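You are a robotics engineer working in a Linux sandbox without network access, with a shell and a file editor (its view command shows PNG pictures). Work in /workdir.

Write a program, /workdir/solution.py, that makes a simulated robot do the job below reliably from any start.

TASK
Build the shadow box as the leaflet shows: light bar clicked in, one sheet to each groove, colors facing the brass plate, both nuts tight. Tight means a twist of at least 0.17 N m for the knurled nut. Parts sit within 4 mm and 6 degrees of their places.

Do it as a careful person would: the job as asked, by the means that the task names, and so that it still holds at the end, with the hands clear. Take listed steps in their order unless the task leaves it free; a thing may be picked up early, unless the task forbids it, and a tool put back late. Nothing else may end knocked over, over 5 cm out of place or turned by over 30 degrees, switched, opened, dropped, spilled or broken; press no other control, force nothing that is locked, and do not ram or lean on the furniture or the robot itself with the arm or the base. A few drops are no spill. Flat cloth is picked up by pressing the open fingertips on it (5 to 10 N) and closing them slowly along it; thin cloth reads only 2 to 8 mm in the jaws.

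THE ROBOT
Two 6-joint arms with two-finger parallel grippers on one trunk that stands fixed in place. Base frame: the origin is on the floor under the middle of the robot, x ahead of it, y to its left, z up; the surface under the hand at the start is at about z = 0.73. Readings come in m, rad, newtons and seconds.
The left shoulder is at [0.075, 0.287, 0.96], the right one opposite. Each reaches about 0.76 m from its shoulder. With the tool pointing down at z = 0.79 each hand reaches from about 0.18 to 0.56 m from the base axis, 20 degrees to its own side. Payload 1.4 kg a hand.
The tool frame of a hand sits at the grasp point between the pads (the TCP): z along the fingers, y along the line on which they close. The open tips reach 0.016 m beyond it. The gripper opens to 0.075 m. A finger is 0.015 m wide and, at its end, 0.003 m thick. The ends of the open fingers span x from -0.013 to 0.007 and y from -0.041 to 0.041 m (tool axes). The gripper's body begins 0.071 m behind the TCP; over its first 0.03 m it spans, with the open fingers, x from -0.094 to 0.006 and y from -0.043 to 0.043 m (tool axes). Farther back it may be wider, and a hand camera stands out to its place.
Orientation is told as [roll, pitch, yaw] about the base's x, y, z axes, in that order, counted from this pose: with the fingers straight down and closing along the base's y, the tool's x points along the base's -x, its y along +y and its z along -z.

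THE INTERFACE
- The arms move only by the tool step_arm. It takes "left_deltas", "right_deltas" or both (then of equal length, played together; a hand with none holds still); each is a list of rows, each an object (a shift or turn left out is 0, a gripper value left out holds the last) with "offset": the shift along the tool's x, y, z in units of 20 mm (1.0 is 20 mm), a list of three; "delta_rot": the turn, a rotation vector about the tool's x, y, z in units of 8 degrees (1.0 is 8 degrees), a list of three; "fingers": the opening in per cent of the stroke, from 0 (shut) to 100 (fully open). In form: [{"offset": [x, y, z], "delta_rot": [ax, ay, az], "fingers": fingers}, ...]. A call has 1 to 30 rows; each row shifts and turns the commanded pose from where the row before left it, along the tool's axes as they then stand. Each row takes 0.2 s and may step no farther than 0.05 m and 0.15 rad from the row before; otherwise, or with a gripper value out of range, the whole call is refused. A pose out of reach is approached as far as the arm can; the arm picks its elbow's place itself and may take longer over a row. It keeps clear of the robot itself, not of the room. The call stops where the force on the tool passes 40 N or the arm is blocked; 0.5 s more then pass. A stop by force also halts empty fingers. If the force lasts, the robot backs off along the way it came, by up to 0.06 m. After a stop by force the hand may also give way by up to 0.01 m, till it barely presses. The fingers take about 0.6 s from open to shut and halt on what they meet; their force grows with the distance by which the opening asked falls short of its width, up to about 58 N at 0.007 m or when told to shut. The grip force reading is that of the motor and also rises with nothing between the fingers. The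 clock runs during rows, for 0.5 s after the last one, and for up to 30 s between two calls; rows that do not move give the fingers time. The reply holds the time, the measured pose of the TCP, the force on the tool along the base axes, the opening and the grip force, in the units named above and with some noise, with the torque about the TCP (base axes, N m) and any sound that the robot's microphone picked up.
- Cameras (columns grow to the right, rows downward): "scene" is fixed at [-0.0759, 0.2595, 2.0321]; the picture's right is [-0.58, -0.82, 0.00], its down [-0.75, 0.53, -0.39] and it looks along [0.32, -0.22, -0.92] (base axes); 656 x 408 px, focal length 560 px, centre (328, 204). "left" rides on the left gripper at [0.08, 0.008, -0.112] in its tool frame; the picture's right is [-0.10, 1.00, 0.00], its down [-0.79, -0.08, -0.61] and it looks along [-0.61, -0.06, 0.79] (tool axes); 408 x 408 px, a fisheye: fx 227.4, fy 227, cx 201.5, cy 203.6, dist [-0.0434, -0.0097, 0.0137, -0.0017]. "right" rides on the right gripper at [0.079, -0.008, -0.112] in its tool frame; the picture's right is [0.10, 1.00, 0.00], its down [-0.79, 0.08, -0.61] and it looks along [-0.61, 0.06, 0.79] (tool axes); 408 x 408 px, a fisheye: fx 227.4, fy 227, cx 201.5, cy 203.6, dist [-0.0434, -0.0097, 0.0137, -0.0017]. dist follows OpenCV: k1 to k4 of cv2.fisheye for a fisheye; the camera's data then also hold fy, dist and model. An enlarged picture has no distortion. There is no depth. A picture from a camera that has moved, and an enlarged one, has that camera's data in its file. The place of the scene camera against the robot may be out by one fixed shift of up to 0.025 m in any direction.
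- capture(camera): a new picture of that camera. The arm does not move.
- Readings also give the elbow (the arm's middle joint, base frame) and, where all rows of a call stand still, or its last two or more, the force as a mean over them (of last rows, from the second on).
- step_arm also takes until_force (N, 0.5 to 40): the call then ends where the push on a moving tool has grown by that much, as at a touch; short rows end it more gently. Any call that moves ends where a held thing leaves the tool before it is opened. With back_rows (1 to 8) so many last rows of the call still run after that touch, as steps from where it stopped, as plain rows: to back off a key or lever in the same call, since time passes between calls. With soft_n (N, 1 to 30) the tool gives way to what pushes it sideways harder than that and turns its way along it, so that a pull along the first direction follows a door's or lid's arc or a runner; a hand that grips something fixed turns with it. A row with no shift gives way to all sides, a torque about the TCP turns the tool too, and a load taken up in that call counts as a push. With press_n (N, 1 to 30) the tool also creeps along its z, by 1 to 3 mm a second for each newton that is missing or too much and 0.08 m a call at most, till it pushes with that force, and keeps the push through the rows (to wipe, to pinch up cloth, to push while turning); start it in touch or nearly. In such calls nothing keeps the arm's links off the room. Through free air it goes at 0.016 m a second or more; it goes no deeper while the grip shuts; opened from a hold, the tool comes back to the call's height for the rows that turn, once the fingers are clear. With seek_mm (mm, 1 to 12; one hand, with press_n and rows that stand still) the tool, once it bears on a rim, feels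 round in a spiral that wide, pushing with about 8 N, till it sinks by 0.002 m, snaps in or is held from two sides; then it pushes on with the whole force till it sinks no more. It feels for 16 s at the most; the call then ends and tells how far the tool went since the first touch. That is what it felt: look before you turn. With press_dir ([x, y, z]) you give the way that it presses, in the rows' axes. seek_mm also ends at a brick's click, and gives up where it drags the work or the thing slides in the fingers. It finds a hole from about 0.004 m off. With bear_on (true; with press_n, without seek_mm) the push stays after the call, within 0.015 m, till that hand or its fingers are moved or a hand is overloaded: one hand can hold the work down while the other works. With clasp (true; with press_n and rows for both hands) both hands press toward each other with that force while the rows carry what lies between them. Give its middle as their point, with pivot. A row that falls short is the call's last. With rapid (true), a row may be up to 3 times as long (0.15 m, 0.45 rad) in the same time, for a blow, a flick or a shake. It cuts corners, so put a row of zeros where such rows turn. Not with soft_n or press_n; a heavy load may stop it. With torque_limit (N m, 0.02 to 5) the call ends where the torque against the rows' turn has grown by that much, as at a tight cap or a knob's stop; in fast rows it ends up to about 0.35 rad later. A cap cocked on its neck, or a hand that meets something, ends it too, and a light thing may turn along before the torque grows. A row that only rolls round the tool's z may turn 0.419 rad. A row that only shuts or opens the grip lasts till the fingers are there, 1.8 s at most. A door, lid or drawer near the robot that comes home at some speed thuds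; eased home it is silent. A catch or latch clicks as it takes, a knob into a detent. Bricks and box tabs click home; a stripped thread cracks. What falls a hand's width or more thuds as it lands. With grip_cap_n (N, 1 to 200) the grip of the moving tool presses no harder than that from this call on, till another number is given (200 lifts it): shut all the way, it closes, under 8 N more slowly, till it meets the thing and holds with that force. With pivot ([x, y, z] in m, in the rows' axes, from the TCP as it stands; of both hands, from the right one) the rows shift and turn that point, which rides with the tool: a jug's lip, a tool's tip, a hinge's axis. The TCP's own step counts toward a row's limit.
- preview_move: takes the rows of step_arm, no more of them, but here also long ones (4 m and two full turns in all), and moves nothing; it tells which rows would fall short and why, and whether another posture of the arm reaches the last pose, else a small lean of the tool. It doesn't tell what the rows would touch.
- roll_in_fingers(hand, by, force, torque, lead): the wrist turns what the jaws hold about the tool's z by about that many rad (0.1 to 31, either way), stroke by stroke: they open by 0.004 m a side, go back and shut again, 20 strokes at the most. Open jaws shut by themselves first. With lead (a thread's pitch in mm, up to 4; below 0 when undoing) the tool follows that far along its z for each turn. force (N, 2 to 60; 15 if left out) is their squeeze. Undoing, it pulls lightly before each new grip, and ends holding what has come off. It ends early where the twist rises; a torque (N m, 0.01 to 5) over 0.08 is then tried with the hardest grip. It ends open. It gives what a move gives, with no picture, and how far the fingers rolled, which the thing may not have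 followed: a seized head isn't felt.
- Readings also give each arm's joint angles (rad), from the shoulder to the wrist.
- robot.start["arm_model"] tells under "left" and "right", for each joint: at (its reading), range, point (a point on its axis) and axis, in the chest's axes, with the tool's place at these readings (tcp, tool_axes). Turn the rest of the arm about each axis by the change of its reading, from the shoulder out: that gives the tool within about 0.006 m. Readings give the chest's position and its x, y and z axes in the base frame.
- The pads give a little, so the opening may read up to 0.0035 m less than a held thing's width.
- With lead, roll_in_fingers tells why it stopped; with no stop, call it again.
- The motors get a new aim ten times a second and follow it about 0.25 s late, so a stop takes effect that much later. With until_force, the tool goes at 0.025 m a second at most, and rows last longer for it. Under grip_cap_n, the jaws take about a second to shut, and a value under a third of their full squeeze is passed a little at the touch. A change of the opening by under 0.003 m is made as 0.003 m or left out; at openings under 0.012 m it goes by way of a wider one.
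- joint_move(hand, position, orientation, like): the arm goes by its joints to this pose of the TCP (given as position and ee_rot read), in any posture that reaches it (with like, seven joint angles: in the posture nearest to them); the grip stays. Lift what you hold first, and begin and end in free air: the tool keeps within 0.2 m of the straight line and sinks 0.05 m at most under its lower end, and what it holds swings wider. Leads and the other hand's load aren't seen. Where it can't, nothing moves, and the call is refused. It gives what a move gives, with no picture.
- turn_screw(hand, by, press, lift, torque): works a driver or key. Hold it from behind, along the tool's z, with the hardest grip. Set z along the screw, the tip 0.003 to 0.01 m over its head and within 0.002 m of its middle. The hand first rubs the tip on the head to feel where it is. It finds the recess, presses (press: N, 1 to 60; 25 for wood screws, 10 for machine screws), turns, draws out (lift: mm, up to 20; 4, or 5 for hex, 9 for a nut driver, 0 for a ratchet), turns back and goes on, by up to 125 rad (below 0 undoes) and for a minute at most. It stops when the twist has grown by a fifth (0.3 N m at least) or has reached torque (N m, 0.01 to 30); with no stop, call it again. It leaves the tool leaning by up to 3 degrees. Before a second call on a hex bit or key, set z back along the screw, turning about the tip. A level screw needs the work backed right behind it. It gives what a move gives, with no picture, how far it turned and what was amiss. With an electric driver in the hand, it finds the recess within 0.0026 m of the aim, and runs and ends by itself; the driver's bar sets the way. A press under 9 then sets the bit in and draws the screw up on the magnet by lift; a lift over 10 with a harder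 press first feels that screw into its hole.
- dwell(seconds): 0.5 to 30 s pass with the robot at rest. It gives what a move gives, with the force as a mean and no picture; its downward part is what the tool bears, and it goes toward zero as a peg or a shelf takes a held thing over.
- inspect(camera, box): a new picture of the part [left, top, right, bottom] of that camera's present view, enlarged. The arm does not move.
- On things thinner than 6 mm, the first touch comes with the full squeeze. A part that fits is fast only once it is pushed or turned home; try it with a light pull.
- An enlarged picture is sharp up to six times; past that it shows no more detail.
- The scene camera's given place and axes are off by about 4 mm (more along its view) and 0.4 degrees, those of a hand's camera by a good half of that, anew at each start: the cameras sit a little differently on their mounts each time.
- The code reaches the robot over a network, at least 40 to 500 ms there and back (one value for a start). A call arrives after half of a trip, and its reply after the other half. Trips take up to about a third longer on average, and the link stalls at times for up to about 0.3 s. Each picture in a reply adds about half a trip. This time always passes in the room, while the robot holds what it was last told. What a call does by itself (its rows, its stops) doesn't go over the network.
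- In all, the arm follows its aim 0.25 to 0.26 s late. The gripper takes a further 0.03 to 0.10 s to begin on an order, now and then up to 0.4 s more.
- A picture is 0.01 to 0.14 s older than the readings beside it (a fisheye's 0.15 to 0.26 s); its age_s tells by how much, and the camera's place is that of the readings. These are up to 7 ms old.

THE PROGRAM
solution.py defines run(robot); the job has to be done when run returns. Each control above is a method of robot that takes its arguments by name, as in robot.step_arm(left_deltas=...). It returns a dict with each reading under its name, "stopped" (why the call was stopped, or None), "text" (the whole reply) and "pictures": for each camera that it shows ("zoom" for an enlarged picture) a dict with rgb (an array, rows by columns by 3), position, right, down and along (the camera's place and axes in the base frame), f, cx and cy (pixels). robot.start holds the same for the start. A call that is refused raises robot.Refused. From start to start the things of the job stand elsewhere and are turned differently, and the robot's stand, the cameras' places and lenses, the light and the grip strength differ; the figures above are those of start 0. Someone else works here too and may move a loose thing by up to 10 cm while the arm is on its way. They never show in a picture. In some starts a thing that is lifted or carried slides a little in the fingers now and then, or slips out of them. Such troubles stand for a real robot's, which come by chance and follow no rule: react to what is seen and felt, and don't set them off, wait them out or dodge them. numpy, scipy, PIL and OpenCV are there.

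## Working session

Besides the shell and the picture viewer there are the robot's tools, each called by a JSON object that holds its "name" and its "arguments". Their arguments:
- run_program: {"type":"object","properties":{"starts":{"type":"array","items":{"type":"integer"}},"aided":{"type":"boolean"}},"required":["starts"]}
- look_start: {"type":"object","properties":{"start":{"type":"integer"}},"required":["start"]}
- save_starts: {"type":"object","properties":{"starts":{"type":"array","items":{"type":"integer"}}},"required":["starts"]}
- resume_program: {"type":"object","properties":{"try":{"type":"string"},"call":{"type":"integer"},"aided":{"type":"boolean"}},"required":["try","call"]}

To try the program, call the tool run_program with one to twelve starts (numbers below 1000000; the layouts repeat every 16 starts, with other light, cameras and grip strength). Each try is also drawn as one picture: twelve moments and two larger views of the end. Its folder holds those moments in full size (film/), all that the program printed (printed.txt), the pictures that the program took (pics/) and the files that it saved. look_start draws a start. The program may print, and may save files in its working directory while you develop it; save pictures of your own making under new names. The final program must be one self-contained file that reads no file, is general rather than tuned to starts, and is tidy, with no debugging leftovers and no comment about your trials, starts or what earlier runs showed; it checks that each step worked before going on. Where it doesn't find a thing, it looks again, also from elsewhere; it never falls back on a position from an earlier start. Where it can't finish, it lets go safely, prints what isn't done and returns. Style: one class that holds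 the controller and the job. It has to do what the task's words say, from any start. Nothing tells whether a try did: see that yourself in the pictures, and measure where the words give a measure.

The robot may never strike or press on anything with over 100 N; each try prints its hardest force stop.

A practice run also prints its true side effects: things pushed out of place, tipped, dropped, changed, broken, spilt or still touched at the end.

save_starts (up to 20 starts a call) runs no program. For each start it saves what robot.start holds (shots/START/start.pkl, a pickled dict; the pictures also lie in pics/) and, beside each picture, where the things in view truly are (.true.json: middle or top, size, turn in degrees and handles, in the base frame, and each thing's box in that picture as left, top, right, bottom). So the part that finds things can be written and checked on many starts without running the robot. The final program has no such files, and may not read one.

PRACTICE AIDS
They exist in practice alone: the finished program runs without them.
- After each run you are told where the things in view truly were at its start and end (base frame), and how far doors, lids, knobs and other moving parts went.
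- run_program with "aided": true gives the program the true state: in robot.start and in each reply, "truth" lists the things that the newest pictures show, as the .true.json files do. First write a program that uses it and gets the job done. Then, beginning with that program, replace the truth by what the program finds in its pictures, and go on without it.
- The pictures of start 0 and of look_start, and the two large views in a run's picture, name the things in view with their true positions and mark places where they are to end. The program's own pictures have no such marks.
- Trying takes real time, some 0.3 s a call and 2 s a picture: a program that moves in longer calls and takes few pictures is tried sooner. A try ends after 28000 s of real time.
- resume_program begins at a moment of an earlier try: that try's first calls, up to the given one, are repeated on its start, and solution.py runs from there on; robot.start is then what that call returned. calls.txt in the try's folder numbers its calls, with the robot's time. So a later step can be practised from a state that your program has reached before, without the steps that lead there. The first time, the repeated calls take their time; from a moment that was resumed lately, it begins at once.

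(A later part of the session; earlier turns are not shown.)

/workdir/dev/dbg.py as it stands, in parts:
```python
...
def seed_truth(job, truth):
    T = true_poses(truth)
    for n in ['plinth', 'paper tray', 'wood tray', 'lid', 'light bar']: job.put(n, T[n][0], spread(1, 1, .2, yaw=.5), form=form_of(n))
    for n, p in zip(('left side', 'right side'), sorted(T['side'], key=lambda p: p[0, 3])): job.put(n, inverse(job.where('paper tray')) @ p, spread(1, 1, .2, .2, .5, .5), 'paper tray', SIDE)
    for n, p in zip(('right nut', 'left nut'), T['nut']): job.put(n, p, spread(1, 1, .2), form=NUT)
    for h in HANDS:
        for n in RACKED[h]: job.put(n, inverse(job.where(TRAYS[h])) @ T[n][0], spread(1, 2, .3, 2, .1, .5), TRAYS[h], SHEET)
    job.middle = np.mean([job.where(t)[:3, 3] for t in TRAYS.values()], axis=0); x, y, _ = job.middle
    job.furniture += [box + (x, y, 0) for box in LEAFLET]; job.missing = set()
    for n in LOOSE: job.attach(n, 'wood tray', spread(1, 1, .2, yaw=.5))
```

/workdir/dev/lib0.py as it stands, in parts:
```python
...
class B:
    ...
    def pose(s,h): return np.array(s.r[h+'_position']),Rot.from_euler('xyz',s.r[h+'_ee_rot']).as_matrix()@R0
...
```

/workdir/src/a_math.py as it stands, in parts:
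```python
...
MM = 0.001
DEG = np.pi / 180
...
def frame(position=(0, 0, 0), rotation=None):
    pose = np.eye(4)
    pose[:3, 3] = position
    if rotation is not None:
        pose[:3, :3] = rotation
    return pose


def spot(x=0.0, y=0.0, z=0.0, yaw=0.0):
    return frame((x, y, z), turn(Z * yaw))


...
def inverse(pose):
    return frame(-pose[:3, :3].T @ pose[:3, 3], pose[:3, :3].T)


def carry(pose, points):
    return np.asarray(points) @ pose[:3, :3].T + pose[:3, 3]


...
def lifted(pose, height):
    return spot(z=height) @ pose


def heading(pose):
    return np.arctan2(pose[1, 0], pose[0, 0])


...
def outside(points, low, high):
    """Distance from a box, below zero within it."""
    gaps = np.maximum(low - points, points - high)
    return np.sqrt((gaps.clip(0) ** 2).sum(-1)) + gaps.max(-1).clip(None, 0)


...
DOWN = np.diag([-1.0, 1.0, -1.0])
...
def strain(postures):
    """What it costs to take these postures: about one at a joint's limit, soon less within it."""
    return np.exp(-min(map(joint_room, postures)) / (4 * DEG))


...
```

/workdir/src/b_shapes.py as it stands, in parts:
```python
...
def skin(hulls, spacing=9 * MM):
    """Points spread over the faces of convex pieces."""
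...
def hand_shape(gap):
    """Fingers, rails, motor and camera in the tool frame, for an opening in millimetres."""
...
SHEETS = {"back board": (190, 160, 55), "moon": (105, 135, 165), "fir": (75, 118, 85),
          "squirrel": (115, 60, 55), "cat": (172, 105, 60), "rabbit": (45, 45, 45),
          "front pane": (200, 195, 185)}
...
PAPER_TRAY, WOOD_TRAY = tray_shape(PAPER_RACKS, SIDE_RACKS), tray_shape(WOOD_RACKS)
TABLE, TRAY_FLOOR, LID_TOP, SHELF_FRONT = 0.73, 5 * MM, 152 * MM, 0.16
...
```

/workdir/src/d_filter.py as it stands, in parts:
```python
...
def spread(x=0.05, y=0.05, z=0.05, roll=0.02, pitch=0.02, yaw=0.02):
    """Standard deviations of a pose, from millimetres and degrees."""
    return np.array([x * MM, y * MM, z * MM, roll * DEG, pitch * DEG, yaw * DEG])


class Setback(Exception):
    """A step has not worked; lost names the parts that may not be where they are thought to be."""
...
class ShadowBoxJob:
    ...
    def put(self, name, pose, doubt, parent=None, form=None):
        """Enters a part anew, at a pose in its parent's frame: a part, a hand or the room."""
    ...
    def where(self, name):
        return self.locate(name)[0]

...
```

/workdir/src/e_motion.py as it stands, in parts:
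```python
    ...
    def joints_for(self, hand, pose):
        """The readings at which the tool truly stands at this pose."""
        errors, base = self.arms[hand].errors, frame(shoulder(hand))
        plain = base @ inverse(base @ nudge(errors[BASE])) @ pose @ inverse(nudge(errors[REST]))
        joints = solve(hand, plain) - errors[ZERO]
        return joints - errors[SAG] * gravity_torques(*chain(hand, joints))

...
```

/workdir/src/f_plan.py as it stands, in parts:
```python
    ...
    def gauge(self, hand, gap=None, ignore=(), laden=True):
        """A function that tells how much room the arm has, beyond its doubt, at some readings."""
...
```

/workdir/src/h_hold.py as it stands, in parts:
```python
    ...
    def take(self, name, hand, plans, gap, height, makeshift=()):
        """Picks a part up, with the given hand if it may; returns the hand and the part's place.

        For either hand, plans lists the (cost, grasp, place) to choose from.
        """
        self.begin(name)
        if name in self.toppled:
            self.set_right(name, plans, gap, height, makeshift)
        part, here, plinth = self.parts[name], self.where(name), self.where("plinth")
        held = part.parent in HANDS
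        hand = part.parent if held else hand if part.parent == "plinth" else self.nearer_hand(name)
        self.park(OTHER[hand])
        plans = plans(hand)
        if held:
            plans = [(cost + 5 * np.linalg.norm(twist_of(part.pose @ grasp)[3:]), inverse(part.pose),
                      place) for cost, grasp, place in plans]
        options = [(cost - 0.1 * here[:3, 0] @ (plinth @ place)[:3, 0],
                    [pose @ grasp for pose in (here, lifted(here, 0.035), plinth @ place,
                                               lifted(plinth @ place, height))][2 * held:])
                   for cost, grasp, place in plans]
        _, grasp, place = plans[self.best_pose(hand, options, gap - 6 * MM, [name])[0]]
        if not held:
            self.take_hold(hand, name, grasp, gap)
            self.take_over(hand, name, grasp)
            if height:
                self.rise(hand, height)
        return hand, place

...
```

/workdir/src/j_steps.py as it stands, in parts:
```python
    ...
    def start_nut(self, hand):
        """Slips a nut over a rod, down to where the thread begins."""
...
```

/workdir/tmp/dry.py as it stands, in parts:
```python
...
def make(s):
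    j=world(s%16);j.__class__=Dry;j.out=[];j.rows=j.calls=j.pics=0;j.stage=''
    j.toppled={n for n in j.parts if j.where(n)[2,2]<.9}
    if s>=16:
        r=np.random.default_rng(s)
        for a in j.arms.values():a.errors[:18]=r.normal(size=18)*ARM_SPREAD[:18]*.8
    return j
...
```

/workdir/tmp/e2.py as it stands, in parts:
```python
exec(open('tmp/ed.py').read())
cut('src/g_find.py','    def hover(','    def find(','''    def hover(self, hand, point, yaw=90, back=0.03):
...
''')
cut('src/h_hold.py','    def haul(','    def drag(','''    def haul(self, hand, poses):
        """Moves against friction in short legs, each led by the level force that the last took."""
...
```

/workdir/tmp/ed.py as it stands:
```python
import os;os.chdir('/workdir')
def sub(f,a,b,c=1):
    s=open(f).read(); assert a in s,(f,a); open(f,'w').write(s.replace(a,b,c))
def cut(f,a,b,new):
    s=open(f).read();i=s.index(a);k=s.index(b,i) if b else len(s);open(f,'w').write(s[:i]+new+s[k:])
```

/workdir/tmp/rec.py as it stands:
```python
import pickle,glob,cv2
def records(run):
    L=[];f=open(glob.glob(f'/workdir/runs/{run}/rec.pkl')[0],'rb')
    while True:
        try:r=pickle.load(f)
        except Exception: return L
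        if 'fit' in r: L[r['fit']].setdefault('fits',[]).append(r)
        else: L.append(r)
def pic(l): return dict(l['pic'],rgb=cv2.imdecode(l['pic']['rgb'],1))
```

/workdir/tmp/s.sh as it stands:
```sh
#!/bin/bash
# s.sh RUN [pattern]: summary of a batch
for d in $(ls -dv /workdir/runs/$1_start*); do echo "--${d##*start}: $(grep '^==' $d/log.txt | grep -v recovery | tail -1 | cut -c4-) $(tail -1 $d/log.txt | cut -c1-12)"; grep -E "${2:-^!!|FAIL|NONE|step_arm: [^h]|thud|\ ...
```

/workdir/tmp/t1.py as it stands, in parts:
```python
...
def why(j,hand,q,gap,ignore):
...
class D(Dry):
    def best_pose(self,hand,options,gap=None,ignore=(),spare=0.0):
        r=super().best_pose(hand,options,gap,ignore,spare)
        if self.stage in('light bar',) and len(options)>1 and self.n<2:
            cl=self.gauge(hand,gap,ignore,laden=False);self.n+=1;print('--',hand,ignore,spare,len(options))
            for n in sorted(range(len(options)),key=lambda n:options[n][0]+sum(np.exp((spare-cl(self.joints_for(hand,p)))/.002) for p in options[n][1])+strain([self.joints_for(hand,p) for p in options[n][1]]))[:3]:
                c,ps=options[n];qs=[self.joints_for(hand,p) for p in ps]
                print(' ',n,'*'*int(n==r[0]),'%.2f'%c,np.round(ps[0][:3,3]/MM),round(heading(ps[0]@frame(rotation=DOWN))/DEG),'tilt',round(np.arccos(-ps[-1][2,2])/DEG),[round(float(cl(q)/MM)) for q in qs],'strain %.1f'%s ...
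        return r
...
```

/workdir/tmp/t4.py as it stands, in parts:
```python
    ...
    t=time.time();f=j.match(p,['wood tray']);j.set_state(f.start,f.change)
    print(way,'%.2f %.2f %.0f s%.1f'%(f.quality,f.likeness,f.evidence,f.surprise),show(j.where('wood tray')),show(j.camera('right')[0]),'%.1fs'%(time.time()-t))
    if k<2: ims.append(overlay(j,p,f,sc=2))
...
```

```bash
cd /workdir && N=20 W=170 tmp/s.sh 054 '^!!|FAIL|NONE|step_arm: [^hs]|thud|\?\?|pick' && grep -n -B14 -A22 'left the tool' runs/054_start61/log.txt | cut -c1-190 | head -70
```

```text
--61: put the trays back: checkpoint 883 t=1583 cpu=94 end t=1583
 pick[4] right plinth at [424. -98. 730.] -107 0.13 0.76 ev 148
 pick[23] left paper tray at [404. 194. 730.] -89 0.15 0.78 ev 222
 pick[27] right wood tray at [409. -398. 730.] -88 0.15 0.61 0.80 ev 186
 pick[30] right lid at [326. -400. 735.] 91 0.34 0.75 ev 72
 pick[32] right light bar at [432. -398. 735.] -89 0.76 ev 89
 pick[35] right right nut at [455. -487. 735.] -144 0.10 0.69 0.22 0.69 0.19 0.18 0.00 0.00 0.00 0.00 0.00 0.00 ev 25
 pick[49] right left nut at [426. -288. 735.] 120 0.07 0.25 0.70 0.23 0.17 0.00 0.00 0.00 0.00 0.00 0.00 ev 30
!! left nut: the right arm has stopped: stopped in row 7 (right hand): the held thing left the tool @start_nut>take_to>take>rise>glide>play>play
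 ?? model off: left side [-1. -155. 1.] left nut [1. -0. -38.]
 pick[177] right left nut at [428. -288. 736.] -61 0.71 0.70 0.17 0.00 0.23 0.00 0.03 0.23 ev 43
791- stroke right nut 210 turned 209 False h 1.4 [(0.889, -91.0), (0.742, 80.0), (0.891, 39.0)]
792- move#574 right rows 32 at [ 290 -183  904] lag [-0.8 -1.4 -0.   0.   0.3 -0.2] F [1.8 0.  0. ] Tz -0.04 gap 38.5
793- see[173] right q0.51/0.51/0.19 n345 s0.8 right nut [ 0.2 -0.2  0.3] [-0.1  -0.09 -0.05]; plinth [-0.1 -0.6  0.3] [-0.13  0.03 -0.05] 0.64/50 0.57/148 0.00/0 0.00/0 0.41/147
794- move#576 right rows 3 at [ 290 -182  904] lag [-0.4 -0.1  0.  -0.2  0.1 -0. ] F [-1.2 -0.8 -0.4] Tz -0.02 gap 38.5
795- move#577 right rows 7 at [ 290 -182  933] lag [-0.2 -0.6 -0.3 -0.2  0.3  0. ] F [-0.3  0.4 -1. ] Tz -0.01 gap 38.5
796-== run down the right nut: checkpoint 578 t=1043 cpu=75
797- grip right 35.0 -> 35.6 (0 N)
798- move#580 right rows 20 at [ 427 -288  790] lag [-1.2 -0.1  1.3 -0.2  0.1  0.4] F [-0.9 -0.6  1.2] Tz 0.05 gap 35.6
799- see[174] right q0.75/0.75 n164 s0.5 left nut [-0.2 -0.9 -0.2] [ 0.04  0.05 -0.03] 
800- move#582 right rows 7 at [ 429 -288  776] lag [ 0.3 -0.2 -0.1  0.   0.  -0.4] F [ 0.4 -1.   0.4] Tz 0.01 gap 35.6
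801- see[175] right q0.76 n164 s1.1 left nut [-0.5  0.5 -0.5] [ 0.07  0.03 -0.17] 
802- move#584 right rows 8 at [ 430 -288  759] lag [ 0.9 -0.1  5.7  0.1 -0.2  0.1] F [-0.1 -0.1  5.8] Tz -0.01 gap 35.6
803- grip right 0.0 -> 21.2 (60 N)
804- move#586 right rows 1 at [ 428 -287  760] lag [-0.2  0.2  0.5 -0.   0.1  0.1] F [-0.7 -0.5  0.4] Tz -0.03 gap 21.2
805:   #587 step_arm: stopped in row 7 (right hand): the held thing left the tool; the commanded pose is now the measured one
806- move#587 right rows 8 at [ 428 -288  798] lag [0. 0. 0. 0. 0. 0.] F [ 1.9 -0.3 -1.5] Tz 0.00 gap 0.0
807:!! left nut: the right arm has stopped: stopped in row 7 (right hand): the held thing left the tool; the commanded pose is now the measured one @start_nut>take_to>take>rise>glide>play>pl
808-   ?? model off: left side [  -1. -155.    1.] left nut [  1.  -0. -38.]
809-== before recovery (): checkpoint 588 t=1060 cpu=77
810- move#589 left rows 1 at [ 210  442 1021] lag [ 0.4 -0.4  0.1 -0.2 -0.1 -0. ] F [-0.3  0.1  0.1] Tz 0.02 gap 74.9
811- move#590 right rows 1 at [ 429 -288  797] lag [0. 0. 0. 0. 0. 0.] F [-0.2 -0.3  0. ] Tz 0.00 gap 0.0
812- move#591 right rows 5 at [ 428 -288  807] lag [-0.2 -0.  -0.4  0.   0.2 -0.2] F [ 0.8 -0.2 -0.7] Tz 0.01 gap 0.0
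813- grip right 0.0 -> 0.0 (40 N)
814- move#593 right rows 10 at [ 428 -316  960] lag [-0.2  0.9 -0.4  0.3  0.  -0. ] F [ 0.6 -0.3 -1.7] Tz -0.01 gap 0.0
815- pick[177] right left nut at [ 428. -288.  736.] -61 0.71 0.70 0.17 0.00 0.23 0.00 0.03 0.23 ev 43
816- grip right 35.0 -> 34.9 (0 N)
817- move#604 right rows 10 at [ 427 -290  789] lag [-0.8 -1.7 -1.1 -0.5  0.3 -0.2] F [-1.2 -0.1  0. ] Tz 0.05 gap 34.9
818- see[185] right q0.74/0.74/0.78/0.76/0.77 n153 s0.6 left nut [-1.6  0.5 -1.4] [-0.32 -0.55 -0.58] 
819- move#606 right rows 7 at [ 427 -287  777] lag [ 0.  -0.3  0.9 -0.1 -0.3  0. ] F [0.2 0.5 0.6] Tz -0.05 gap 34.9
820- see[186] right q0.79 n158 s0.6 left nut [ 0.2 -0.2 -0.3] [-0.02 -0.08 -0.36] 
821- move#608 right rows 8 at [ 427 -288  760] lag [-0.  -0.8  6.   0.2 -0.  -0. ] F [-0.4  0.7  6.9] Tz -0.02 gap 34.9
822- grip right 0.0 -> 21.6 (60 N)
823- move#610 right rows 1 at [ 425 -287  760] lag [-0.1  0.4  0.6 -0.  -0.1  0.1] F [-0.3 -0.1  1. ] Tz 0.03 gap 21.6
824-   truth#611 knurled nut [ 426 -287  779   77    1]
825- move#611 right rows 8 at [ 425 -287  797] lag [-0.5 -0.1 -2.5  0.1  0.1  0. ] F [ 1.  -0.7 -0.3] Tz -0.02 gap 21.6
826-   truth#612 knurled nut [252 -84 924  63   1]
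827- move#612 right rows 24 at [249 -83 941] lag [-0.4  0.1 -0.2  0.2  0.   0.1] F [ 1.2  2.2 -0.5] Tz 0.05 gap 21.6
828- see[187] right q0.57/0.58/0.60/0.58/0.60/0.58/0.58/0.46/0.34/0.15/0.57/0.30 n448 s2.2 left nut [ 0.6 -1.  -0.9] [-0.7  -0.44  0.01]; plinth [-1.7 -0.4  0.4] [0.56 0.04 0.06] 0.73/85 0.5
829-      rel [ 2.4  0.4 33.8] [-1.21 -0.12  0.  ]
```

```bash
cd /workdir && python3 tmp/w.py 3 1 054_61=174:177 raw; for r in runs/053_start*; do echo $r $(grep -B1 -E 'grip (right|left) 0.0 -> 2[01]' $r/log.txt | grep 'rows 8 ' | grep -E ' 7[56][0-9]\]' | sed 's/.*at //; s/Tz.*//; s/  */ /g' | head -3); done
```

```text
runs/053_start49 [362 2 768] lag [-1.5 -1. 1.5 -0.3 0.3 0. ] F [-0.9 0.1 3.1] [438 30 768] lag [-0.5 -0.9 0.7 -0.2 0.1 -0.3] F [-0.3 0.2 1. ] [ 455 -362 754] lag [ 0.3 -0.6 1.2 -0.3 0.1 0.1] F [-0.5 -0.1 0.6]
runs/053_start50 [378 -38 766] lag [-0.9 -0.8 -1.1 -0.4 0.2 0.1] F [-0.9 0. 2.2] [ 372 -253 753] lag [ 0.3 0. -0. -0. -0.1 0.1] F [ 0.3 -0.2 0.8] [ 441 -238 754] lag [ 0.7 0.7 0.4 0.2 -0.2 0.3] F [0.6 0.4 0.6]
runs/053_start51 [324 -11 769] lag [-1.1 0.7 1.6 -0.4 0.1 0.2] F [1.5 2.3 4.5] [406 -26 768] lag [ 0.5 -0.1 1.6 0. -0. 0. ] F [-0.9 0.6 2.5] [ 424 -460 753] lag [ 1.2 0.5 -0.1 0.1 0.1 0.2] F [-0.5 0.2 1.1]
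runs/053_start52 [381 28 769] lag [-2.4 1.1 2.5 0.3 0.4 -0. ] F [-0.6 1. 3.9] [ 437 -401 754] lag [ 0.8 -0.4 0.3 0.1 -0. -0.1] F [-0.1 0.6 0.1] [ 450 -184 753] lag [ 0.6 -0.2 -0.2 0.1 0. -0. ] F [-0.1 0.2 0.3]
runs/053_start53 [ 372 -103 767] lag [-1.5 -0.9 0.5 0.1 0.3 -0.3] F [0.2 0.9 3.8] [ 389 -303 752] lag [-1. 0.2 -1. -0.1 0.2 -0. ] F [ 0.3 -0.7 1. ] [ 383 -516 753] lag [-0.2 1.1 -0.1 0.2 -0.1 0.1] F [0.6 0.8 0.8]
runs/053_start54 [392 68 767] lag [-0.6 1.1 0.3 0.2 0.2 -0. ] F [-0.8 0.4 1. ] [ 419 -405 755] lag [ 0.3 1.1 0.8 -0. -0.1 -0.1] F [-0.6 -0.9 -0.2] [ 455 -195 754] lag [-1. 0.2 0.1 0.1 0.1 0. ] F [ 0. -0.2 1.6]
runs/053_start55 [397 -98 768] lag [-1.5 -1.1 0.3 -0.1 0.1 -0.1] F [-0.4 -0.5 1.2] [400 -48 766] lag [-1.7 -0.7 -0.5 -0.1 0.2 0. ] F [ 0.6 -0.5 2.7] [471 -79 767] lag [-1.4 -0.3 -0.3 -0.3 0.3 0.1] F [ 0.1 -1.8 0.7]
runs/053_start56 [383 -21 768] lag [-0.4 -0.2 0.9 0.1 -0. 0.1] F [-0.7 0.7 2.3] [ 374 -247 754] lag [ 0.1 0.2 0.7 -0. -0.1 0.3] F [0.1 0.1 1.1] [ 442 -454 752] lag [-2.2 1.2 -0.9 0.3 0.3 0.1] F [-0.7 0.6 1.5]
runs/053_start58 [472 -34 768] lag [ 0.9 0.3 1.5 0.1 -0.3 -0.2] F [ 0.5 -0.2 1.6] [ 438 -458 753] lag [-0.3 1.1 -0.9 0.1 0.1 0.3] F [-1.8 0. 0.5] [ 514 -248 753] lag [ 0.4 1.7 -0.2 0.2 -0.2 0.1] F [ 0.7 -0.3 0.9]
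runs/053_start59 [444 17 768] lag [ 0.7 0.2 1.2 0.1 -0.2 -0.1] F [-1. -1.2 1. ] [476 29 767] lag [ 0.6 -0.4 -0.5 -0.1 -0.2 -0.2] F [ 0.6 -0.2 0.7] [ 467 -364 754] lag [ 1.2 0.9 -0. -0.1 -0.2 0.1] F [ 0.6 -0.2 1. ]
runs/053_start61
runs/053_start62 [346 -51 767] lag [ 1. -0.4 0.5 -0.1 -0.1 0.1] F [0.4 0.3 0.7] [ 370 -389 754] lag [ 0.2 1.9 -0.3 0.1 0.1 0.2] F [-0.7 0.5 0.6] [ 424 -178 755] lag [ 0.4 0.4 1.1 0. -0.3 -0. ] F [ 0.1 -0.2 1. ]
```

View /workdir/tmp/m.png

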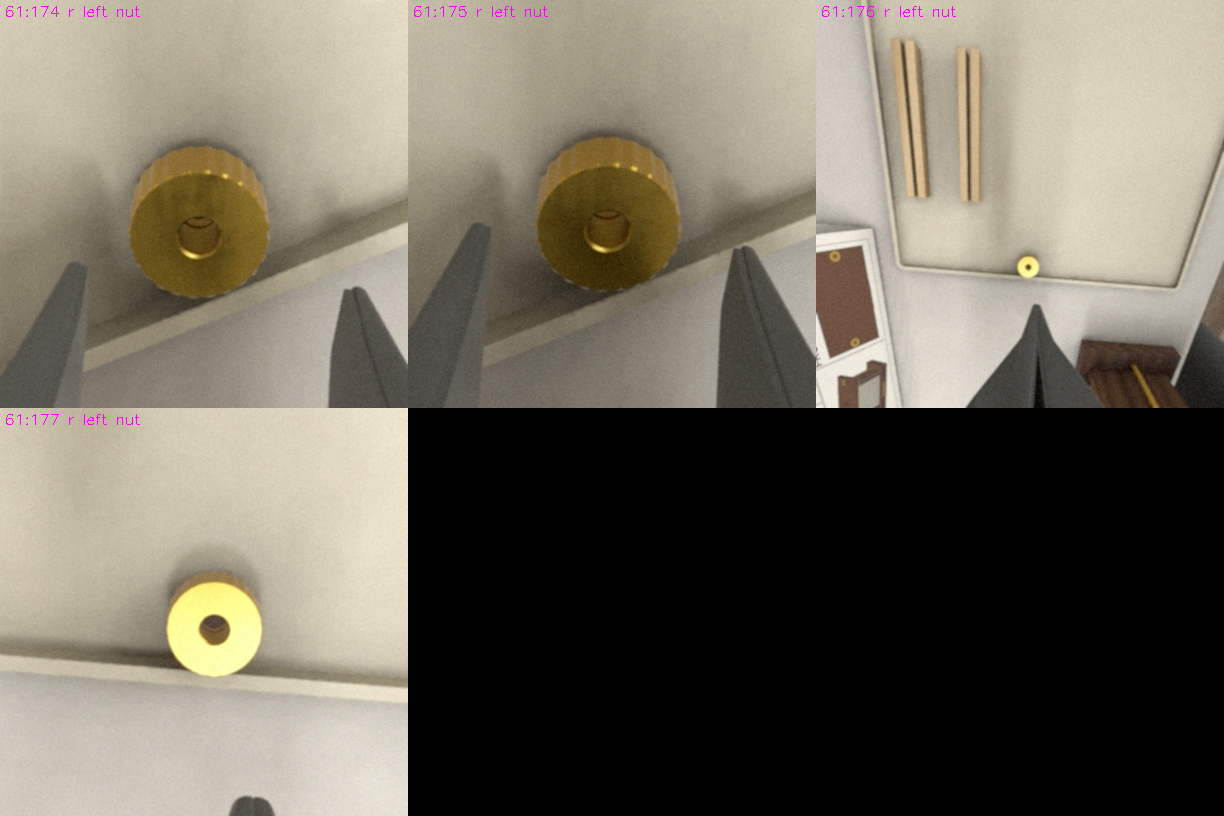

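```bash
cd /workdir && cat > tmp/t2.py <<'E'
import sys;sys.path.insert(0,'tmp')
from t1 import *
class D(Dry):
    def best_pose(self,hand,options,gap=None,ignore=(),spare=0.0):
        r=super().best_pose(hand,options,gap,ignore,spare)
        if ignore and 'nut' in ignore[0] and self.parts[ignore[0]].parent=='wood tray':
            cl=self.gauge(hand,gap,ignore,laden=False);print('--',hand,ignore,np.round(self.parts[ignore[0]].pose[:2,3]/MM),len(options))
            seen=set()
            tot=lambda n:options[n][0]+sum(np.exp((spare-cl(self.joints_for(hand,p)))/.002) for p in options[n][1])+strain([self.joints_for(hand,p) for p in options[n][1]])
            for n in (sorted(range(len(options)),key=tot) if ALL else [r[0]]):
                c,ps=options[n];qs=[self.joints_for(hand,p) for p in ps];key=round(heading(ps[0]@frame(rotation=DOWN))/DEG),round(np.arccos(-ps[-1][2,2])/DEG)
                if key in seen or len(seen)>7:continue
                seen.add(key)
                f=hand_shape(35);fine=skin([ConvexHull(np.array([(x,s*(17.5+y),z) for z,b,t in ((16,-4.5,3),(-10,-30,8)) for x in (b,7) for y in (0,t)])*MM) for s in (-1,1)],MM)
                own=carry(inverse(self.where('wood tray'))@ps[0],fine);g=outside(own[:,None],WOOD_TRAY.boxes[1:,0],WOOD_TRAY.boxes[1:,1]).min()
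                print(' ',n,'*'*int(n==r[0]),'%.2f %.2f'%(c,tot(n)),key,[round(float(cl(q)/MM),1) for q in qs],'strain %.1f'%strain(qs),why(self,hand,qs[0],gap,ignore)[0],'fine %.1f'%(g/MM))
            raise Setback('x')
        return r
ALL='-a' in sys.argv
for s in [int(a) for a in sys.argv[1:] if a[0]!='-']:
    j=make(s);j.__class__=D;j.n=0
    j.middle;x,y,_=j.middle
    j.put('plinth',spot(max(0.28, x - 0.135), y - np.clip(y, -0.02, 0.02), TABLE, -np.pi / 2),spread())
    if j.where('wood tray')[0,3]>.425:j.parts['wood tray'].pose[0,3]=.41
    for n in [*SHEETS,'light bar','left side','right side']:j.missing.add(n)
    j.put('lid',spot(z=.14),spread(),'plinth')
    print(s)
    for h in ('right','left'):
        try:j.start_nut(h)
        except Setback as e:pass
E
python3 tmp/t2.py -a 13; python3 tmp/t2.py 0 1 2 3 4 5 6 7 8 9 10 11 12 14 15 | paste - - - - - | sed 's/  */ /g; s/strain 0.0//g' | cut -c1-330
```

```text
13
-- right ['right nut'] [-111.   20.] 78
  66 * -0.09 0.75 (75, 0) [1.7, 30.0, 1.7, 29.1] strain 0.0 (1.7, 'wood tray', '[  7. -18.  16.]') fine 1.0
  72  -0.07 0.77 (90, 0) [1.7, 30.0, 1.7, 29.1] strain 0.0 (1.7, 'wood tray', '[  7. -18.  16.]') fine 4.7
  6  0.05 0.89 (-75, 0) [1.7, 30.0, 1.7, 29.1] strain 0.0 (1.7, 'wood tray', '[  7. -18.  16.]') fine 2.7
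  60  -0.10 0.89 (60, 0) [1.1, 29.9, 1.7, 29.1] strain 0.0 (1.1, 'wood tray', '[-4. 18. 16.]') fine -1.3
  0  0.07 0.91 (-90, 0) [1.7, 30.0, 1.7, 29.1] strain 0.0 (1.7, 'wood tray', '[  7. -18.  16.]') fine 8.0
  12  0.03 2.15 (-60, 0) [-1.1, 18.3, 1.7, 29.1] strain 0.0 (-1.1, 'wood tray', '[ 7. 18. 16.]') fine -1.5
  63  1.15 2.21 (60, 25) [1.3, 30.0, 1.3, 28.9] strain 0.0 (1.3, 'wood tray', '[  7. -18.  16.]') fine 1.3
  69  1.16 2.22 (75, 25) [1.3, 30.0, 1.3, 28.9] strain 0.0 (1.3, 'wood tray', '[  7. -18.  16.]') fine 5.5
-- right ['left nut'] [89. 46.] 208
  161 * -0.10 0.74 (60, 0) [1.7, 30.0, 1.7, 22.1] strain 0.0 (1.7, 'wood tray', '[  7. -18.  16.]') fine 19.5
  177  -0.10 0.75 (75, 0) [1.7, 30.0, 1.7, 22.1] strain 0.0 (1.7, 'wood tray', '[  7. -18.  16.]') fine 13.8
  145  -0.10 0.75 (45, 0) [1.7, 30.0, 1.7, 22.1] strain 0.0 (1.7, 'wood tray', '[  7. -18.  16.]') fine 16.9
  129  -0.09 0.76 (30, 0) [1.7, 30.0, 1.7, 22.1] strain 0.0 (1.7, 'wood tray', '[  7. -18.  16.]') fine 12.4
  113  -0.07 0.77 (15, 0) [1.7, 30.0, 1.7, 22.1] strain 0.0 (1.7, 'wood tray', '[  7. -18.  16.]') fine 8.5
  97  -0.05 0.79 (0, 0) [1.7, 30.0, 1.7, 22.1] strain 0.0 (1.7, 'wood tray', '[  7. -18.  16.]') fine 10.3
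  81  -0.03 0.82 (-15, 0) [1.7, 29.1, 1.7, 22.1] strain 0.0 (1.7, 'wood tray', '[  7. -18.  16.]') fine 13.1
  65  -0.00 0.84 (-30, 0) [1.7, 29.3, 1.7, 22.1] strain 0.0 (1.7, 'wood tray', '[  7. -18.  16.]') fine 12.0
0	-- right ['right nut'] [-101. 24.] 78	 48 * -0.10 0.75 (30, 0) [1.7, 25.3, 1.7, 29.1]  (1.7, 'wood tray', '[ 7. -18. 16.]') fine 2.1	-- right ['left nut'] [101. 25.] 208	 161 * -0.10 0.75 (60, 0) [1.7, 30.0, 1.7, 22.1]  (1.7, 'wood tray', '[ 7. -18. 16.]') fine 8.6
1	-- right ['right nut'] [-114. 63.] 78	 66 * -0.09 0.76 (75, 0) [1.7, 29.9, 1.7, 29.1]  (1.7, 'wood tray', '[ 7. -18. 16.]') fine -0.7	-- right ['left nut'] [101. 24.] 208	 161 * -0.10 0.76 (60, 0) [1.7, 30.0, 1.7, 22.1]  (1.7, 'wood tray', '[ 7. -18. 16.]') fine 8.3
2	-- right ['right nut'] [-114. 87.] 78	 72 * -0.07 0.77 (90, 0) [1.7, 30.0, 1.7, 29.1]  (1.7, 'wood tray', '[ 7. -18. 16.]') fine 2.0	-- right ['left nut'] [-99. 20.] 208	 161 * -0.10 0.75 (60, 0) [1.7, 30.0, 1.7, 22.1]  (1.7, 'wood tray', '[ 7. -18. 16.]') fine 6.7
3	-- right ['right nut'] [-114. 93.] 78	 66 * -0.09 0.75 (75, 0) [1.7, 29.9, 1.7, 29.1]  (1.7, 'wood tray', '[ 7. -18. 16.]') fine -0.7	-- right ['left nut'] [101. 24.] 208	 161 * -0.10 0.75 (60, 0) [1.7, 30.0, 1.7, 22.1]  (1.7, 'wood tray', '[ 7. -18. 16.]') fine 8.3
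4	-- right ['right nut'] [-114. 39.] 78	 66 * -0.09 0.76 (75, 0) [1.7, 29.5, 1.7, 29.1]  (1.7, 'wood tray', '[ 7. -18. 16.]') fine -0.7	-- right ['left nut'] [101. 24.] 208	 161 * -0.10 0.79 (60, 0) [1.7, 30.0, 1.7, 22.1] strain 0.1 (1.7, 'wood tray', '[ 7. -18. 16.]') fine 8.3
5	-- right ['right nut'] [-101. 24.] 78	 54 * -0.10 0.74 (45, 0) [1.7, 30.0, 1.7, 29.1]  (1.7, 'wood tray', '[ 7. -18. 16.]') fine 3.1	-- right ['left nut'] [114. 15.] 208	 17 * 0.07 0.91 (-75, 0) [1.7, 29.9, 1.7, 22.1]  (1.7, 'wood tray', '[ 7. -18. 16.]') fine -0.7
6	-- right ['right nut'] [-108. 64.] 78	 60 * -0.10 0.75 (60, 0) [1.7, 30.0, 1.7, 29.1]  (1.7, 'wood tray', '[ 7. -18. 16.]') fine 0.2	-- right ['left nut'] [101. 24.] 208	 161 * -0.10 0.76 (60, 0) [1.7, 30.0, 1.7, 22.1]  (1.7, 'wood tray', '[ 7. -18. 16.]') fine 7.6
7	-- right ['right nut'] [-107. 119.] 78	 60 * -0.10 0.75 (60, 0) [1.7, 30.0, 1.7, 29.1]  (1.7, 'wood tray', '[ 7. -18. 16.]') fine 0.8	-- right ['left nut'] [-101. 54.] 208	 161 * -0.10 0.74 (60, 0) [1.7, 30.0, 1.7, 22.1]  (1.7, 'wood tray', '[ 7. -18. 16.]') fine 5.1
8	-- right ['right nut'] [-101. 24.] 78	 54 * -0.10 0.74 (45, 0) [1.7, 30.0, 1.7, 29.1]  (1.7, 'wood tray', '[ 7. -18. 16.]') fine 3.1	-- right ['left nut'] [106. 95.] 208	 161 * -0.10 0.75 (60, 0) [1.7, 30.0, 1.7, 22.1]  (1.7, 'wood tray', '[ 7. -18. 16.]') fine 3.3
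9	-- right ['right nut'] [114. 126.] 78	 72 * -0.07 0.77 (90, 0) [1.7, 30.0, 1.7, 29.1]  (1.7, 'wood tray', '[ 7. -18. 16.]') fine 5.0	-- right ['left nut'] [101. 23.] 208	 161 * -0.10 0.76 (60, 0) [1.7, 30.0, 1.7, 22.1]  (1.7, 'wood tray', '[ 7. -18. 16.]') fine 8.3
10	-- right ['right nut'] [-108. 99.] 78	 60 * -0.10 0.75 (60, 0) [1.7, 30.0, 1.7, 29.1]  (1.7, 'wood tray', '[ 7. -18. 16.]') fine 0.2	-- right ['left nut'] [101. 24.] 208	 161 * -0.10 0.76 (60, 0) [1.7, 30.0, 1.7, 22.1]  (1.7, 'wood tray', '[ 7. -18. 16.]') fine 8.3
11	-- right ['right nut'] [-105. 7.] 78	 54 * -0.10 0.76 (45, 0) [1.7, 19.0, 1.7, 29.1]  (1.7, 'wood tray', '[ 7. -18. 16.]') fine 0.2	-- right ['left nut'] [105. 53.] 208	 161 * -0.10 0.89 (60, 0) [1.7, 30.0, 1.7, 22.1] strain 0.2 (1.7, 'wood tray', '[ 7. -18. 16.]') fine 4.3
12	-- right ['right nut'] [-101. 24.] 78	 54 * -0.10 0.76 (45, 0) [1.7, 20.0, 1.7, 29.1]  (1.7, 'wood tray', '[ 7. -18. 16.]') fine 3.1	-- right ['left nut'] [105. 98.] 208	 161 * -0.10 0.80 (60, 0) [1.7, 30.0, 1.7, 22.1] strain 0.1 (1.7, 'wood tray', '[ 7. -18. 16.]') fine 4.3
14	-- right ['right nut'] [-111. 76.] 78	 66 * -0.09 0.76 (75, 0) [1.7, 30.0, 1.7, 29.1]  (1.7, 'wood tray', '[ 7. -18. 16.]') fine 1.0	-- right ['left nut'] [101. 24.] 208	 161 * -0.10 0.76 (60, 0) [1.7, 30.0, 1.7, 22.1]  (1.7, 'wood tray', '[ 7. -18. 16.]') fine 8.3
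15	-- right ['right nut'] [-102. 43.] 78	 54 * -0.10 0.74 (45, 0) [1.7, 30.0, 1.7, 29.1]  (1.7, 'wood tray', '[ 7. -18. 16.]') fine 2.0	-- right ['left nut'] [101. 24.] 208	 161 * -0.10 0.76 (60, 0) [1.7, 30.0, 1.7, 22.1]  (1.7, 'wood tray', '[ 7. -18. 16.]') fine 7.6
```

```bash
cd /workdir && cat > tmp/e1.py <<'E'
exec(open('tmp/ed.py').read())
sub('src/h_hold.py','''        options = [(cost - 0.1 * here[:3, 0] @ (plinth @ place)[:3, 0],
                    [pose @ grasp for pose in (here, lifted(here, 0.035), plinth @ place,
                                               lifted(plinth @ place, height))][2 * held:])
                   for cost, grasp, place in plans]
''','''        starts = [] if held else [lifted(here, rise * MM) for rise in (0, 4, 35)]
        options = []
        for cost, grasp, place in plans:
            end = plinth @ place
            options.append((cost - 0.05 * here[:3, 0] @ end[:3, 0],
                            [pose @ grasp for pose in (*starts, end, lifted(end, height))]))
''')
E
python3 tmp/e1.py; python3 tmp/t2.py 0 1 2 3 4 5 6 7 8 9 10 11 12 13 14 15 | grep -v '^--' | paste - - - | sed -E "s/ +/ /g; s/strain 0.0//g; s/\([0-9.]+, 'wood[^)]*\)//g" | cut -c1-330
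```

```text
0	 48 * -0.05 0.85 (30, 0) [1.7, 5.7, 25.3, 1.7, 29.1]   fine 2.1	 161 * -0.05 0.86 (60, 0) [1.7, 5.7, 30.0, 1.7, 22.1]   fine 8.6
1	 72 * -0.04 0.86 (90, 0) [1.7, 5.7, 30.0, 1.7, 29.1]   fine 2.6	 161 * -0.05 0.87 (60, 0) [1.7, 5.7, 30.0, 1.7, 22.1]   fine 8.3
2	 72 * -0.04 0.87 (90, 0) [1.7, 5.5, 30.0, 1.7, 29.1]   fine 2.0	 161 * -0.05 0.85 (60, 0) [1.7, 5.7, 30.0, 1.7, 22.1]   fine 6.7
3	 72 * -0.04 0.86 (90, 0) [1.7, 5.7, 30.0, 1.7, 29.1]   fine 2.6	 161 * -0.05 0.85 (60, 0) [1.7, 5.7, 30.0, 1.7, 22.1]   fine 8.3
4	 72 * -0.04 0.88 (90, 0) [1.7, 5.7, 11.5, 1.7, 29.1]   fine 2.6	 161 * -0.05 0.90 (60, 0) [1.7, 5.7, 30.0, 1.7, 22.1] strain 0.1  fine 8.3
5	 54 * -0.05 0.85 (45, 0) [1.7, 5.7, 30.0, 1.7, 29.1]   fine 3.1	 1 * 0.04 0.94 (-90, 0) [1.7, 5.7, 30.0, 1.7, 22.1]   fine 2.6
6	 66 * -0.04 0.86 (75, 0) [1.7, 5.7, 30.0, 1.7, 29.1]   fine 3.0	 161 * -0.05 0.87 (60, 0) [1.7, 5.7, 30.0, 1.7, 22.1]   fine 7.6
7	 66 * -0.04 0.85 (75, 0) [1.7, 5.7, 30.0, 1.7, 29.1]   fine 3.8	 161 * -0.05 0.85 (60, 0) [1.7, 5.7, 30.0, 1.7, 22.1]   fine 5.1
8	 54 * -0.05 0.85 (45, 0) [1.7, 5.7, 30.0, 1.7, 29.1]   fine 3.1	 177 * -0.05 0.86 (75, 0) [1.7, 5.7, 30.0, 1.7, 22.1]   fine 7.7
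9	 0 * 0.04 0.94 (-90, 0) [1.7, 5.7, 30.0, 1.7, 29.1]   fine 2.6	 161 * -0.05 0.87 (60, 0) [1.7, 5.7, 30.0, 1.7, 22.1]   fine 8.3
10	 66 * -0.04 0.86 (75, 0) [1.7, 5.7, 30.0, 1.7, 29.1]   fine 3.1	 161 * -0.05 0.86 (60, 0) [1.7, 5.7, 30.0, 1.7, 22.1]   fine 8.3
11	 60 * -0.05 0.87 (60, 0) [1.7, 5.7, 10.8, 1.7, 29.1]   fine 2.2	 177 * -0.05 1.00 (75, 0) [1.7, 5.7, 30.0, 1.7, 22.1] strain 0.2  fine 8.7
12	 54 * -0.05 0.87 (45, 0) [1.7, 5.7, 20.0, 1.7, 29.1]   fine 3.1	 177 * -0.05 0.91 (75, 0) [1.7, 5.7, 30.0, 1.7, 22.1] strain 0.1  fine 8.7
13	 72 * -0.04 0.86 (90, 0) [1.7, 5.7, 30.0, 1.7, 29.1]   fine 4.7	 161 * -0.05 0.85 (60, 0) [1.7, 5.7, 30.0, 1.7, 22.1]   fine 19.5
14	 72 * -0.04 0.86 (90, 0) [1.7, 5.7, 30.0, 1.7, 29.1]   fine 4.7	 161 * -0.05 0.87 (60, 0) [1.7, 5.7, 30.0, 1.7, 22.1]   fine 8.3
15	 54 * -0.05 0.85 (45, 0) [1.7, 5.7, 30.0, 1.7, 29.1]   fine 2.0	 161 * -0.05 0.87 (60, 0) [1.7, 5.7, 30.0, 1.7, 22.1]   fine 7.6
```

```bash
cd /workdir && sed -i 's/cost - 0.05 \* here/cost - 0.1 * here/' src/h_hold.py; python3 tmp/t2.py 0 1 2 3 4 5 6 7 8 9 10 11 12 13 14 15 | grep -o 'fine.*' | tr '\n' ' '; (python3 tmp/dry.py 0 1 2 3 4 5 6 7 > tmp/d1.txt 2>&1 &  python3 tmp/dry.py 8 9 10 11 12 13 14 15 > tmp/d2.txt 2>&1; wait); cat tmp/d1.txt tmp/d2.txt
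```

```text
fine 2.1 fine 8.6 fine 2.6 fine 8.3 fine 2.0 fine 6.7 fine 2.6 fine 8.3 fine 2.6 fine 8.3 fine 3.1 fine 2.6 fine 3.0 fine 7.6 fine 3.8 fine 5.1 fine 3.1 fine 7.7 fine 5.0 fine 8.3 fine 3.1 fine 8.3 fine 2.2 fine 8.7 fine 3.1 fine 8.7 fine 4.7 fine 19.5 fine 4.7 fine 8.3 fine 2.0 fine 7.6 0: rows 2987 62s | !tight release light bar -1.1
1: rows 2939 62s | !tight release light bar -1.1
2: rows 2875 62s
3: rows 2913 63s
4: rows 3153 60s
5: rows 2876 70s
6: rows 2848 59s | !tight release light bar -1.2
7: rows 3018 61s | !tight release light bar -3.3
8: rows 2994 62s
9: rows 3239 78s | !tight light bar 0.3 | !tight light bar -12.0
10: rows 3263 73s
11: rows 3242 64s | !tight release light bar -1.2
12: rows 3233 63s
13: rows 2862 74s | !tight release light bar -3.6
14: rows 2838 57s | !tight release light bar -0.2
15: rows 2858 58s | !tight release light bar -1.3
```

```bash
cd /workdir && awk 'length>100{print FILENAME":"FNR": "length}' src/*.py | tr '\n' ' '; echo; awk 'length>100' src/*.py; grep -n ' $' src/*.py; python3 -m pyflakes --version 2>&1; python3 -m pycodestyle --version 2>&1
```

```text
src/b_shapes.py:74: 102 src/b_shapes.py:78: 111 src/b_shapes.py:89: 103 src/b_shapes.py:108: 101 src/b_shapes.py:120: 104 src/b_shapes.py:121: 102 src/b_shapes.py:146: 104 src/d_filter.py:9: 102 src/d_filter.py:58: 103 src/d_filter.py:59: 104 src/d_filter.py:107: 101 src/d_filter.py:172: 101 src/d_filter.py:213: 103 src/d_filter.py:278: 116 src/d_filter.py:323: 101 src/d_filter.py:327: 101 src/d_filter.py:348: 101 src/e_motion.py:12: 101 src/e_motion.py:47: 102 src/e_motion.py:52: 103 src/e_motion.py:85: 102 src/e_motion.py:91: 103 src/e_motion.py:98: 102 src/f_plan.py:21: 116 src/f_plan.py:25: 109 src/f_plan.py:32: 104 src/f_plan.py:73: 114 src/f_plan.py:131: 105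 src/g_find.py:37: 102 src/g_find.py:86: 102 src/g_find.py:115: 104 src/g_find.py:140: 105 src/g_find.py:206: 106 src/h_hold.py:52: 101 src/h_hold.py:68: 101 src/h_hold.py:93: 101 src/h_hold.py:133: 102 src/h_hold.py:202: 101 src/h_hold.py:205: 105 src/h_hold.py:220: 102 src/i_seat.py:71: 101 src/j_steps.py:79: 102 src/j_steps.py:80: 102 src/j_steps.py:100: 103 src/j_steps.py:101: 103 src/j_steps.py:134: 102 src/j_steps.py:163: 108 src/j_steps.py:190: 105 src/k_main.py:8: 107 
    pieces = [block(both(112), both(62), (0, 26), tone=-1), rectangle(both(60.4), (30.45, 39.55), 26),
                   solid([p for z, r in ((25, 3), (164.5, 3), (167, 1.5)) for p in ring(s * 99, 0, z, r, 16)])]
        grooves.append(lines([(7, y - w, z) for w, z in wall] + [(7, y + w, z) for w, z in wall[::-1]],
    return shape(rod(0, 0, 11.2, 4, 14), rod(0, 0, 6.5, 0, 5, 12), lines(ring(0, 0, 14, 3.3, 12), Z),
        pieces += [block((x - 55, x + 55), (y + s * 1.8, y + s * 8.2), (5, 24)) for x, y in sheet_racks]
        pieces += [block((x + s * 8, x + s * 14.3), (y - 35, y + 35), (5, 21)) for x, y in side_racks]
    return [spot(yaw=yaw) @ spot(x * MM, 0, z * MM) @ spin(Y * (angle + skew) * DEG) @ pinch(0 * Z, way)
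                   np.repeat([5 * MM, 0.6 * DEG], 3), np.repeat([2 * MM, 0.25 * DEG], 3), REST_SPREAD]
        for hand, form, racks in (("left", PAPER_TRAY, PAPER_RACKS), ("right", WOOD_TRAY, WOOD_RACKS)):
            self.put(TRAYS[hand], spot(0.39, 0.3 * HANDS[hand], TABLE, -np.pi / 2), spread(), form=form)
        """Adds doubt to a part's pose: in its own axes set level, or in the tool's if it is held."""
            box = np.r_[middle - half, middle + half].clip(*np.outer((0.04, 0.96), np.tile(size, 2)))
            share = (np.arange(len(which)) - (np.cumsum(counts) - counts)[which] + 0.5) / counts[which]
            offsets, strength = nearest_edges(*edge_profiles(picture, marks, 7), 1.5 * slack * noise[:, None] / 0.5)
        """Updates the model if the named parts are in a picture; strays tell how they may be off."""
        guesses += [(strays[:1], way * swing) for swing in (7, 14, 21, 28) * held for way in both(1)]
        self.look(hand, hand, about=carry(self.where(hand), [(0, -0.025, 0.016), (0, 0.025, -0.02)]))
        """Like joints_for; at the wrist's limit the tool leans out about its tips or load's foot."""
            rows += self.rows_to(hand, chain(hand, aim.clip(JOINT_LOW - 0.05, JOINT_HIGH - 0.005))[2])
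                raise Setback(f"the {hand} arm has stopped: {self.reply['stopped'] or 'out of reach'}")
        arm.lag, arm.trust, arm.anchor = moved @ arm.lag, moved @ arm.trust @ moved.T, arm.read[:3, 3]
        expected = terms @ arm.trust @ terms.T + scatter @ scatter.T + np.eye(slid.sum()) * 0.0012 ** 2
        """Moves the tool along straight lines; in contact it goes on from where it was told to be."""
        fixed = np.array([*self.furniture, *unseen, *np.stack([links - GIRTH[:, None], links + GIRTH[:, None]], 1)])
                world.append((inverse(self.where(name)), form.boxes + np.c_[both(0.02 * (name == other))].T))
            points = np.vstack([carry(self.true_tool(hand, joints)[0], body), arm_points(hand, joints)])
                pose[:3, 3] += Z * self.rng.uniform(0, 0.16) + self.rng.normal(size=3) * self.rng.uniform(0, 0.08)
        for (rank, yaw), tilt, distance in product(enumerate(yaws), (0, 15, 30, 45), (0.23, 0.29, 0.36)):
        self.put(name, pose, spread(2.5, 12, 0.3, yaw=2.5) if self.parts[name].form is BAR else doubt)
        guesses = zip(*[self.likely_poses(picture, form, rest, middle, reach) for rest in form.rests])
        for yaw, back, reach in ((90, 0.03, 0.16), (40, 0.03, 0.18), (90, 0.11, 0.26), (0, 0.05, 0.26)):
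        if not self.watch(hand, carry(pose, spots), np.c_[fan(yaw - 90, 60), fan(yaw + 90, 60)].ravel()):
        self.watch(hand, np.vstack([carry(self.where(name), SHEET_BORDER) for name in names]), fan(0, 45))
        self.glide(hand, next((pose for pose in poses if self.reaches(hand, pose, 0.04)), poses[-1]))
            plans = [(cost + 5 * np.linalg.norm(twist_of(part.pose @ grasp)[3:]), inverse(part.pose),
                proper[hand].append((self.best_pose(hand, [option], gap - 6 * MM, [name])[1], grasp))
                arms = arm_points(giver, self.joints_for(giver, tool)), arm_points(taker, postures[0])
                    poses = [spot(max(midway, x - 0.12), y, TABLE, heading(pose) + share * angle * k)
                options = [(cost, [lifted(p @ grasp, 0.01) for p in (lifted(pose, 0.025), pose, *poses)])
        grasps = [pinch((x, y, 5.5), yaw) for x in (0, -30, 30, -56, 56, -90, 90) for y in both(158.1)
        """Works a part into an opening, whose rim it meets at this height, and on down by stages."""
            ways = [np.pi * round(heading(self.parts[name].pose) / np.pi)] if threaded else (0, np.pi)
            return [(abs(yaw % 180 - 90) / -300 + tilt / 30, pinch((0, 0, 21), yaw * DEG, tilt * DEG),
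            return [(0.1 * k + tilt / 20, pinch((0, 0, 3 + tilt / 10), first * DEG - here, tilt * DEG),
                     spot(x * MM * side, y * MM, LID_TOP, (last * side - first) * DEG + here - plinth))
        """Turns the open hand round a nut for a new stroke; returns the nut's height over the lid."""
        """Turns a nut on, near its seat bearing down to keep the box still; returns angle and tightness."""
            angle, done = (0, True) if height < slack else self.stroke(hand, name, yaws, height < 3 * MM)
                *[(f"set in the {hand} side", partial(self.fit_side, hand)) for hand in ("right", "left")],
src/b_shapes.py:77:        pieces += [rectangle((s * 71, s * 85.5), both(50.25), 26), 
python3.13: No module named pyflakes
python3.13: No module named pycodestyle
```

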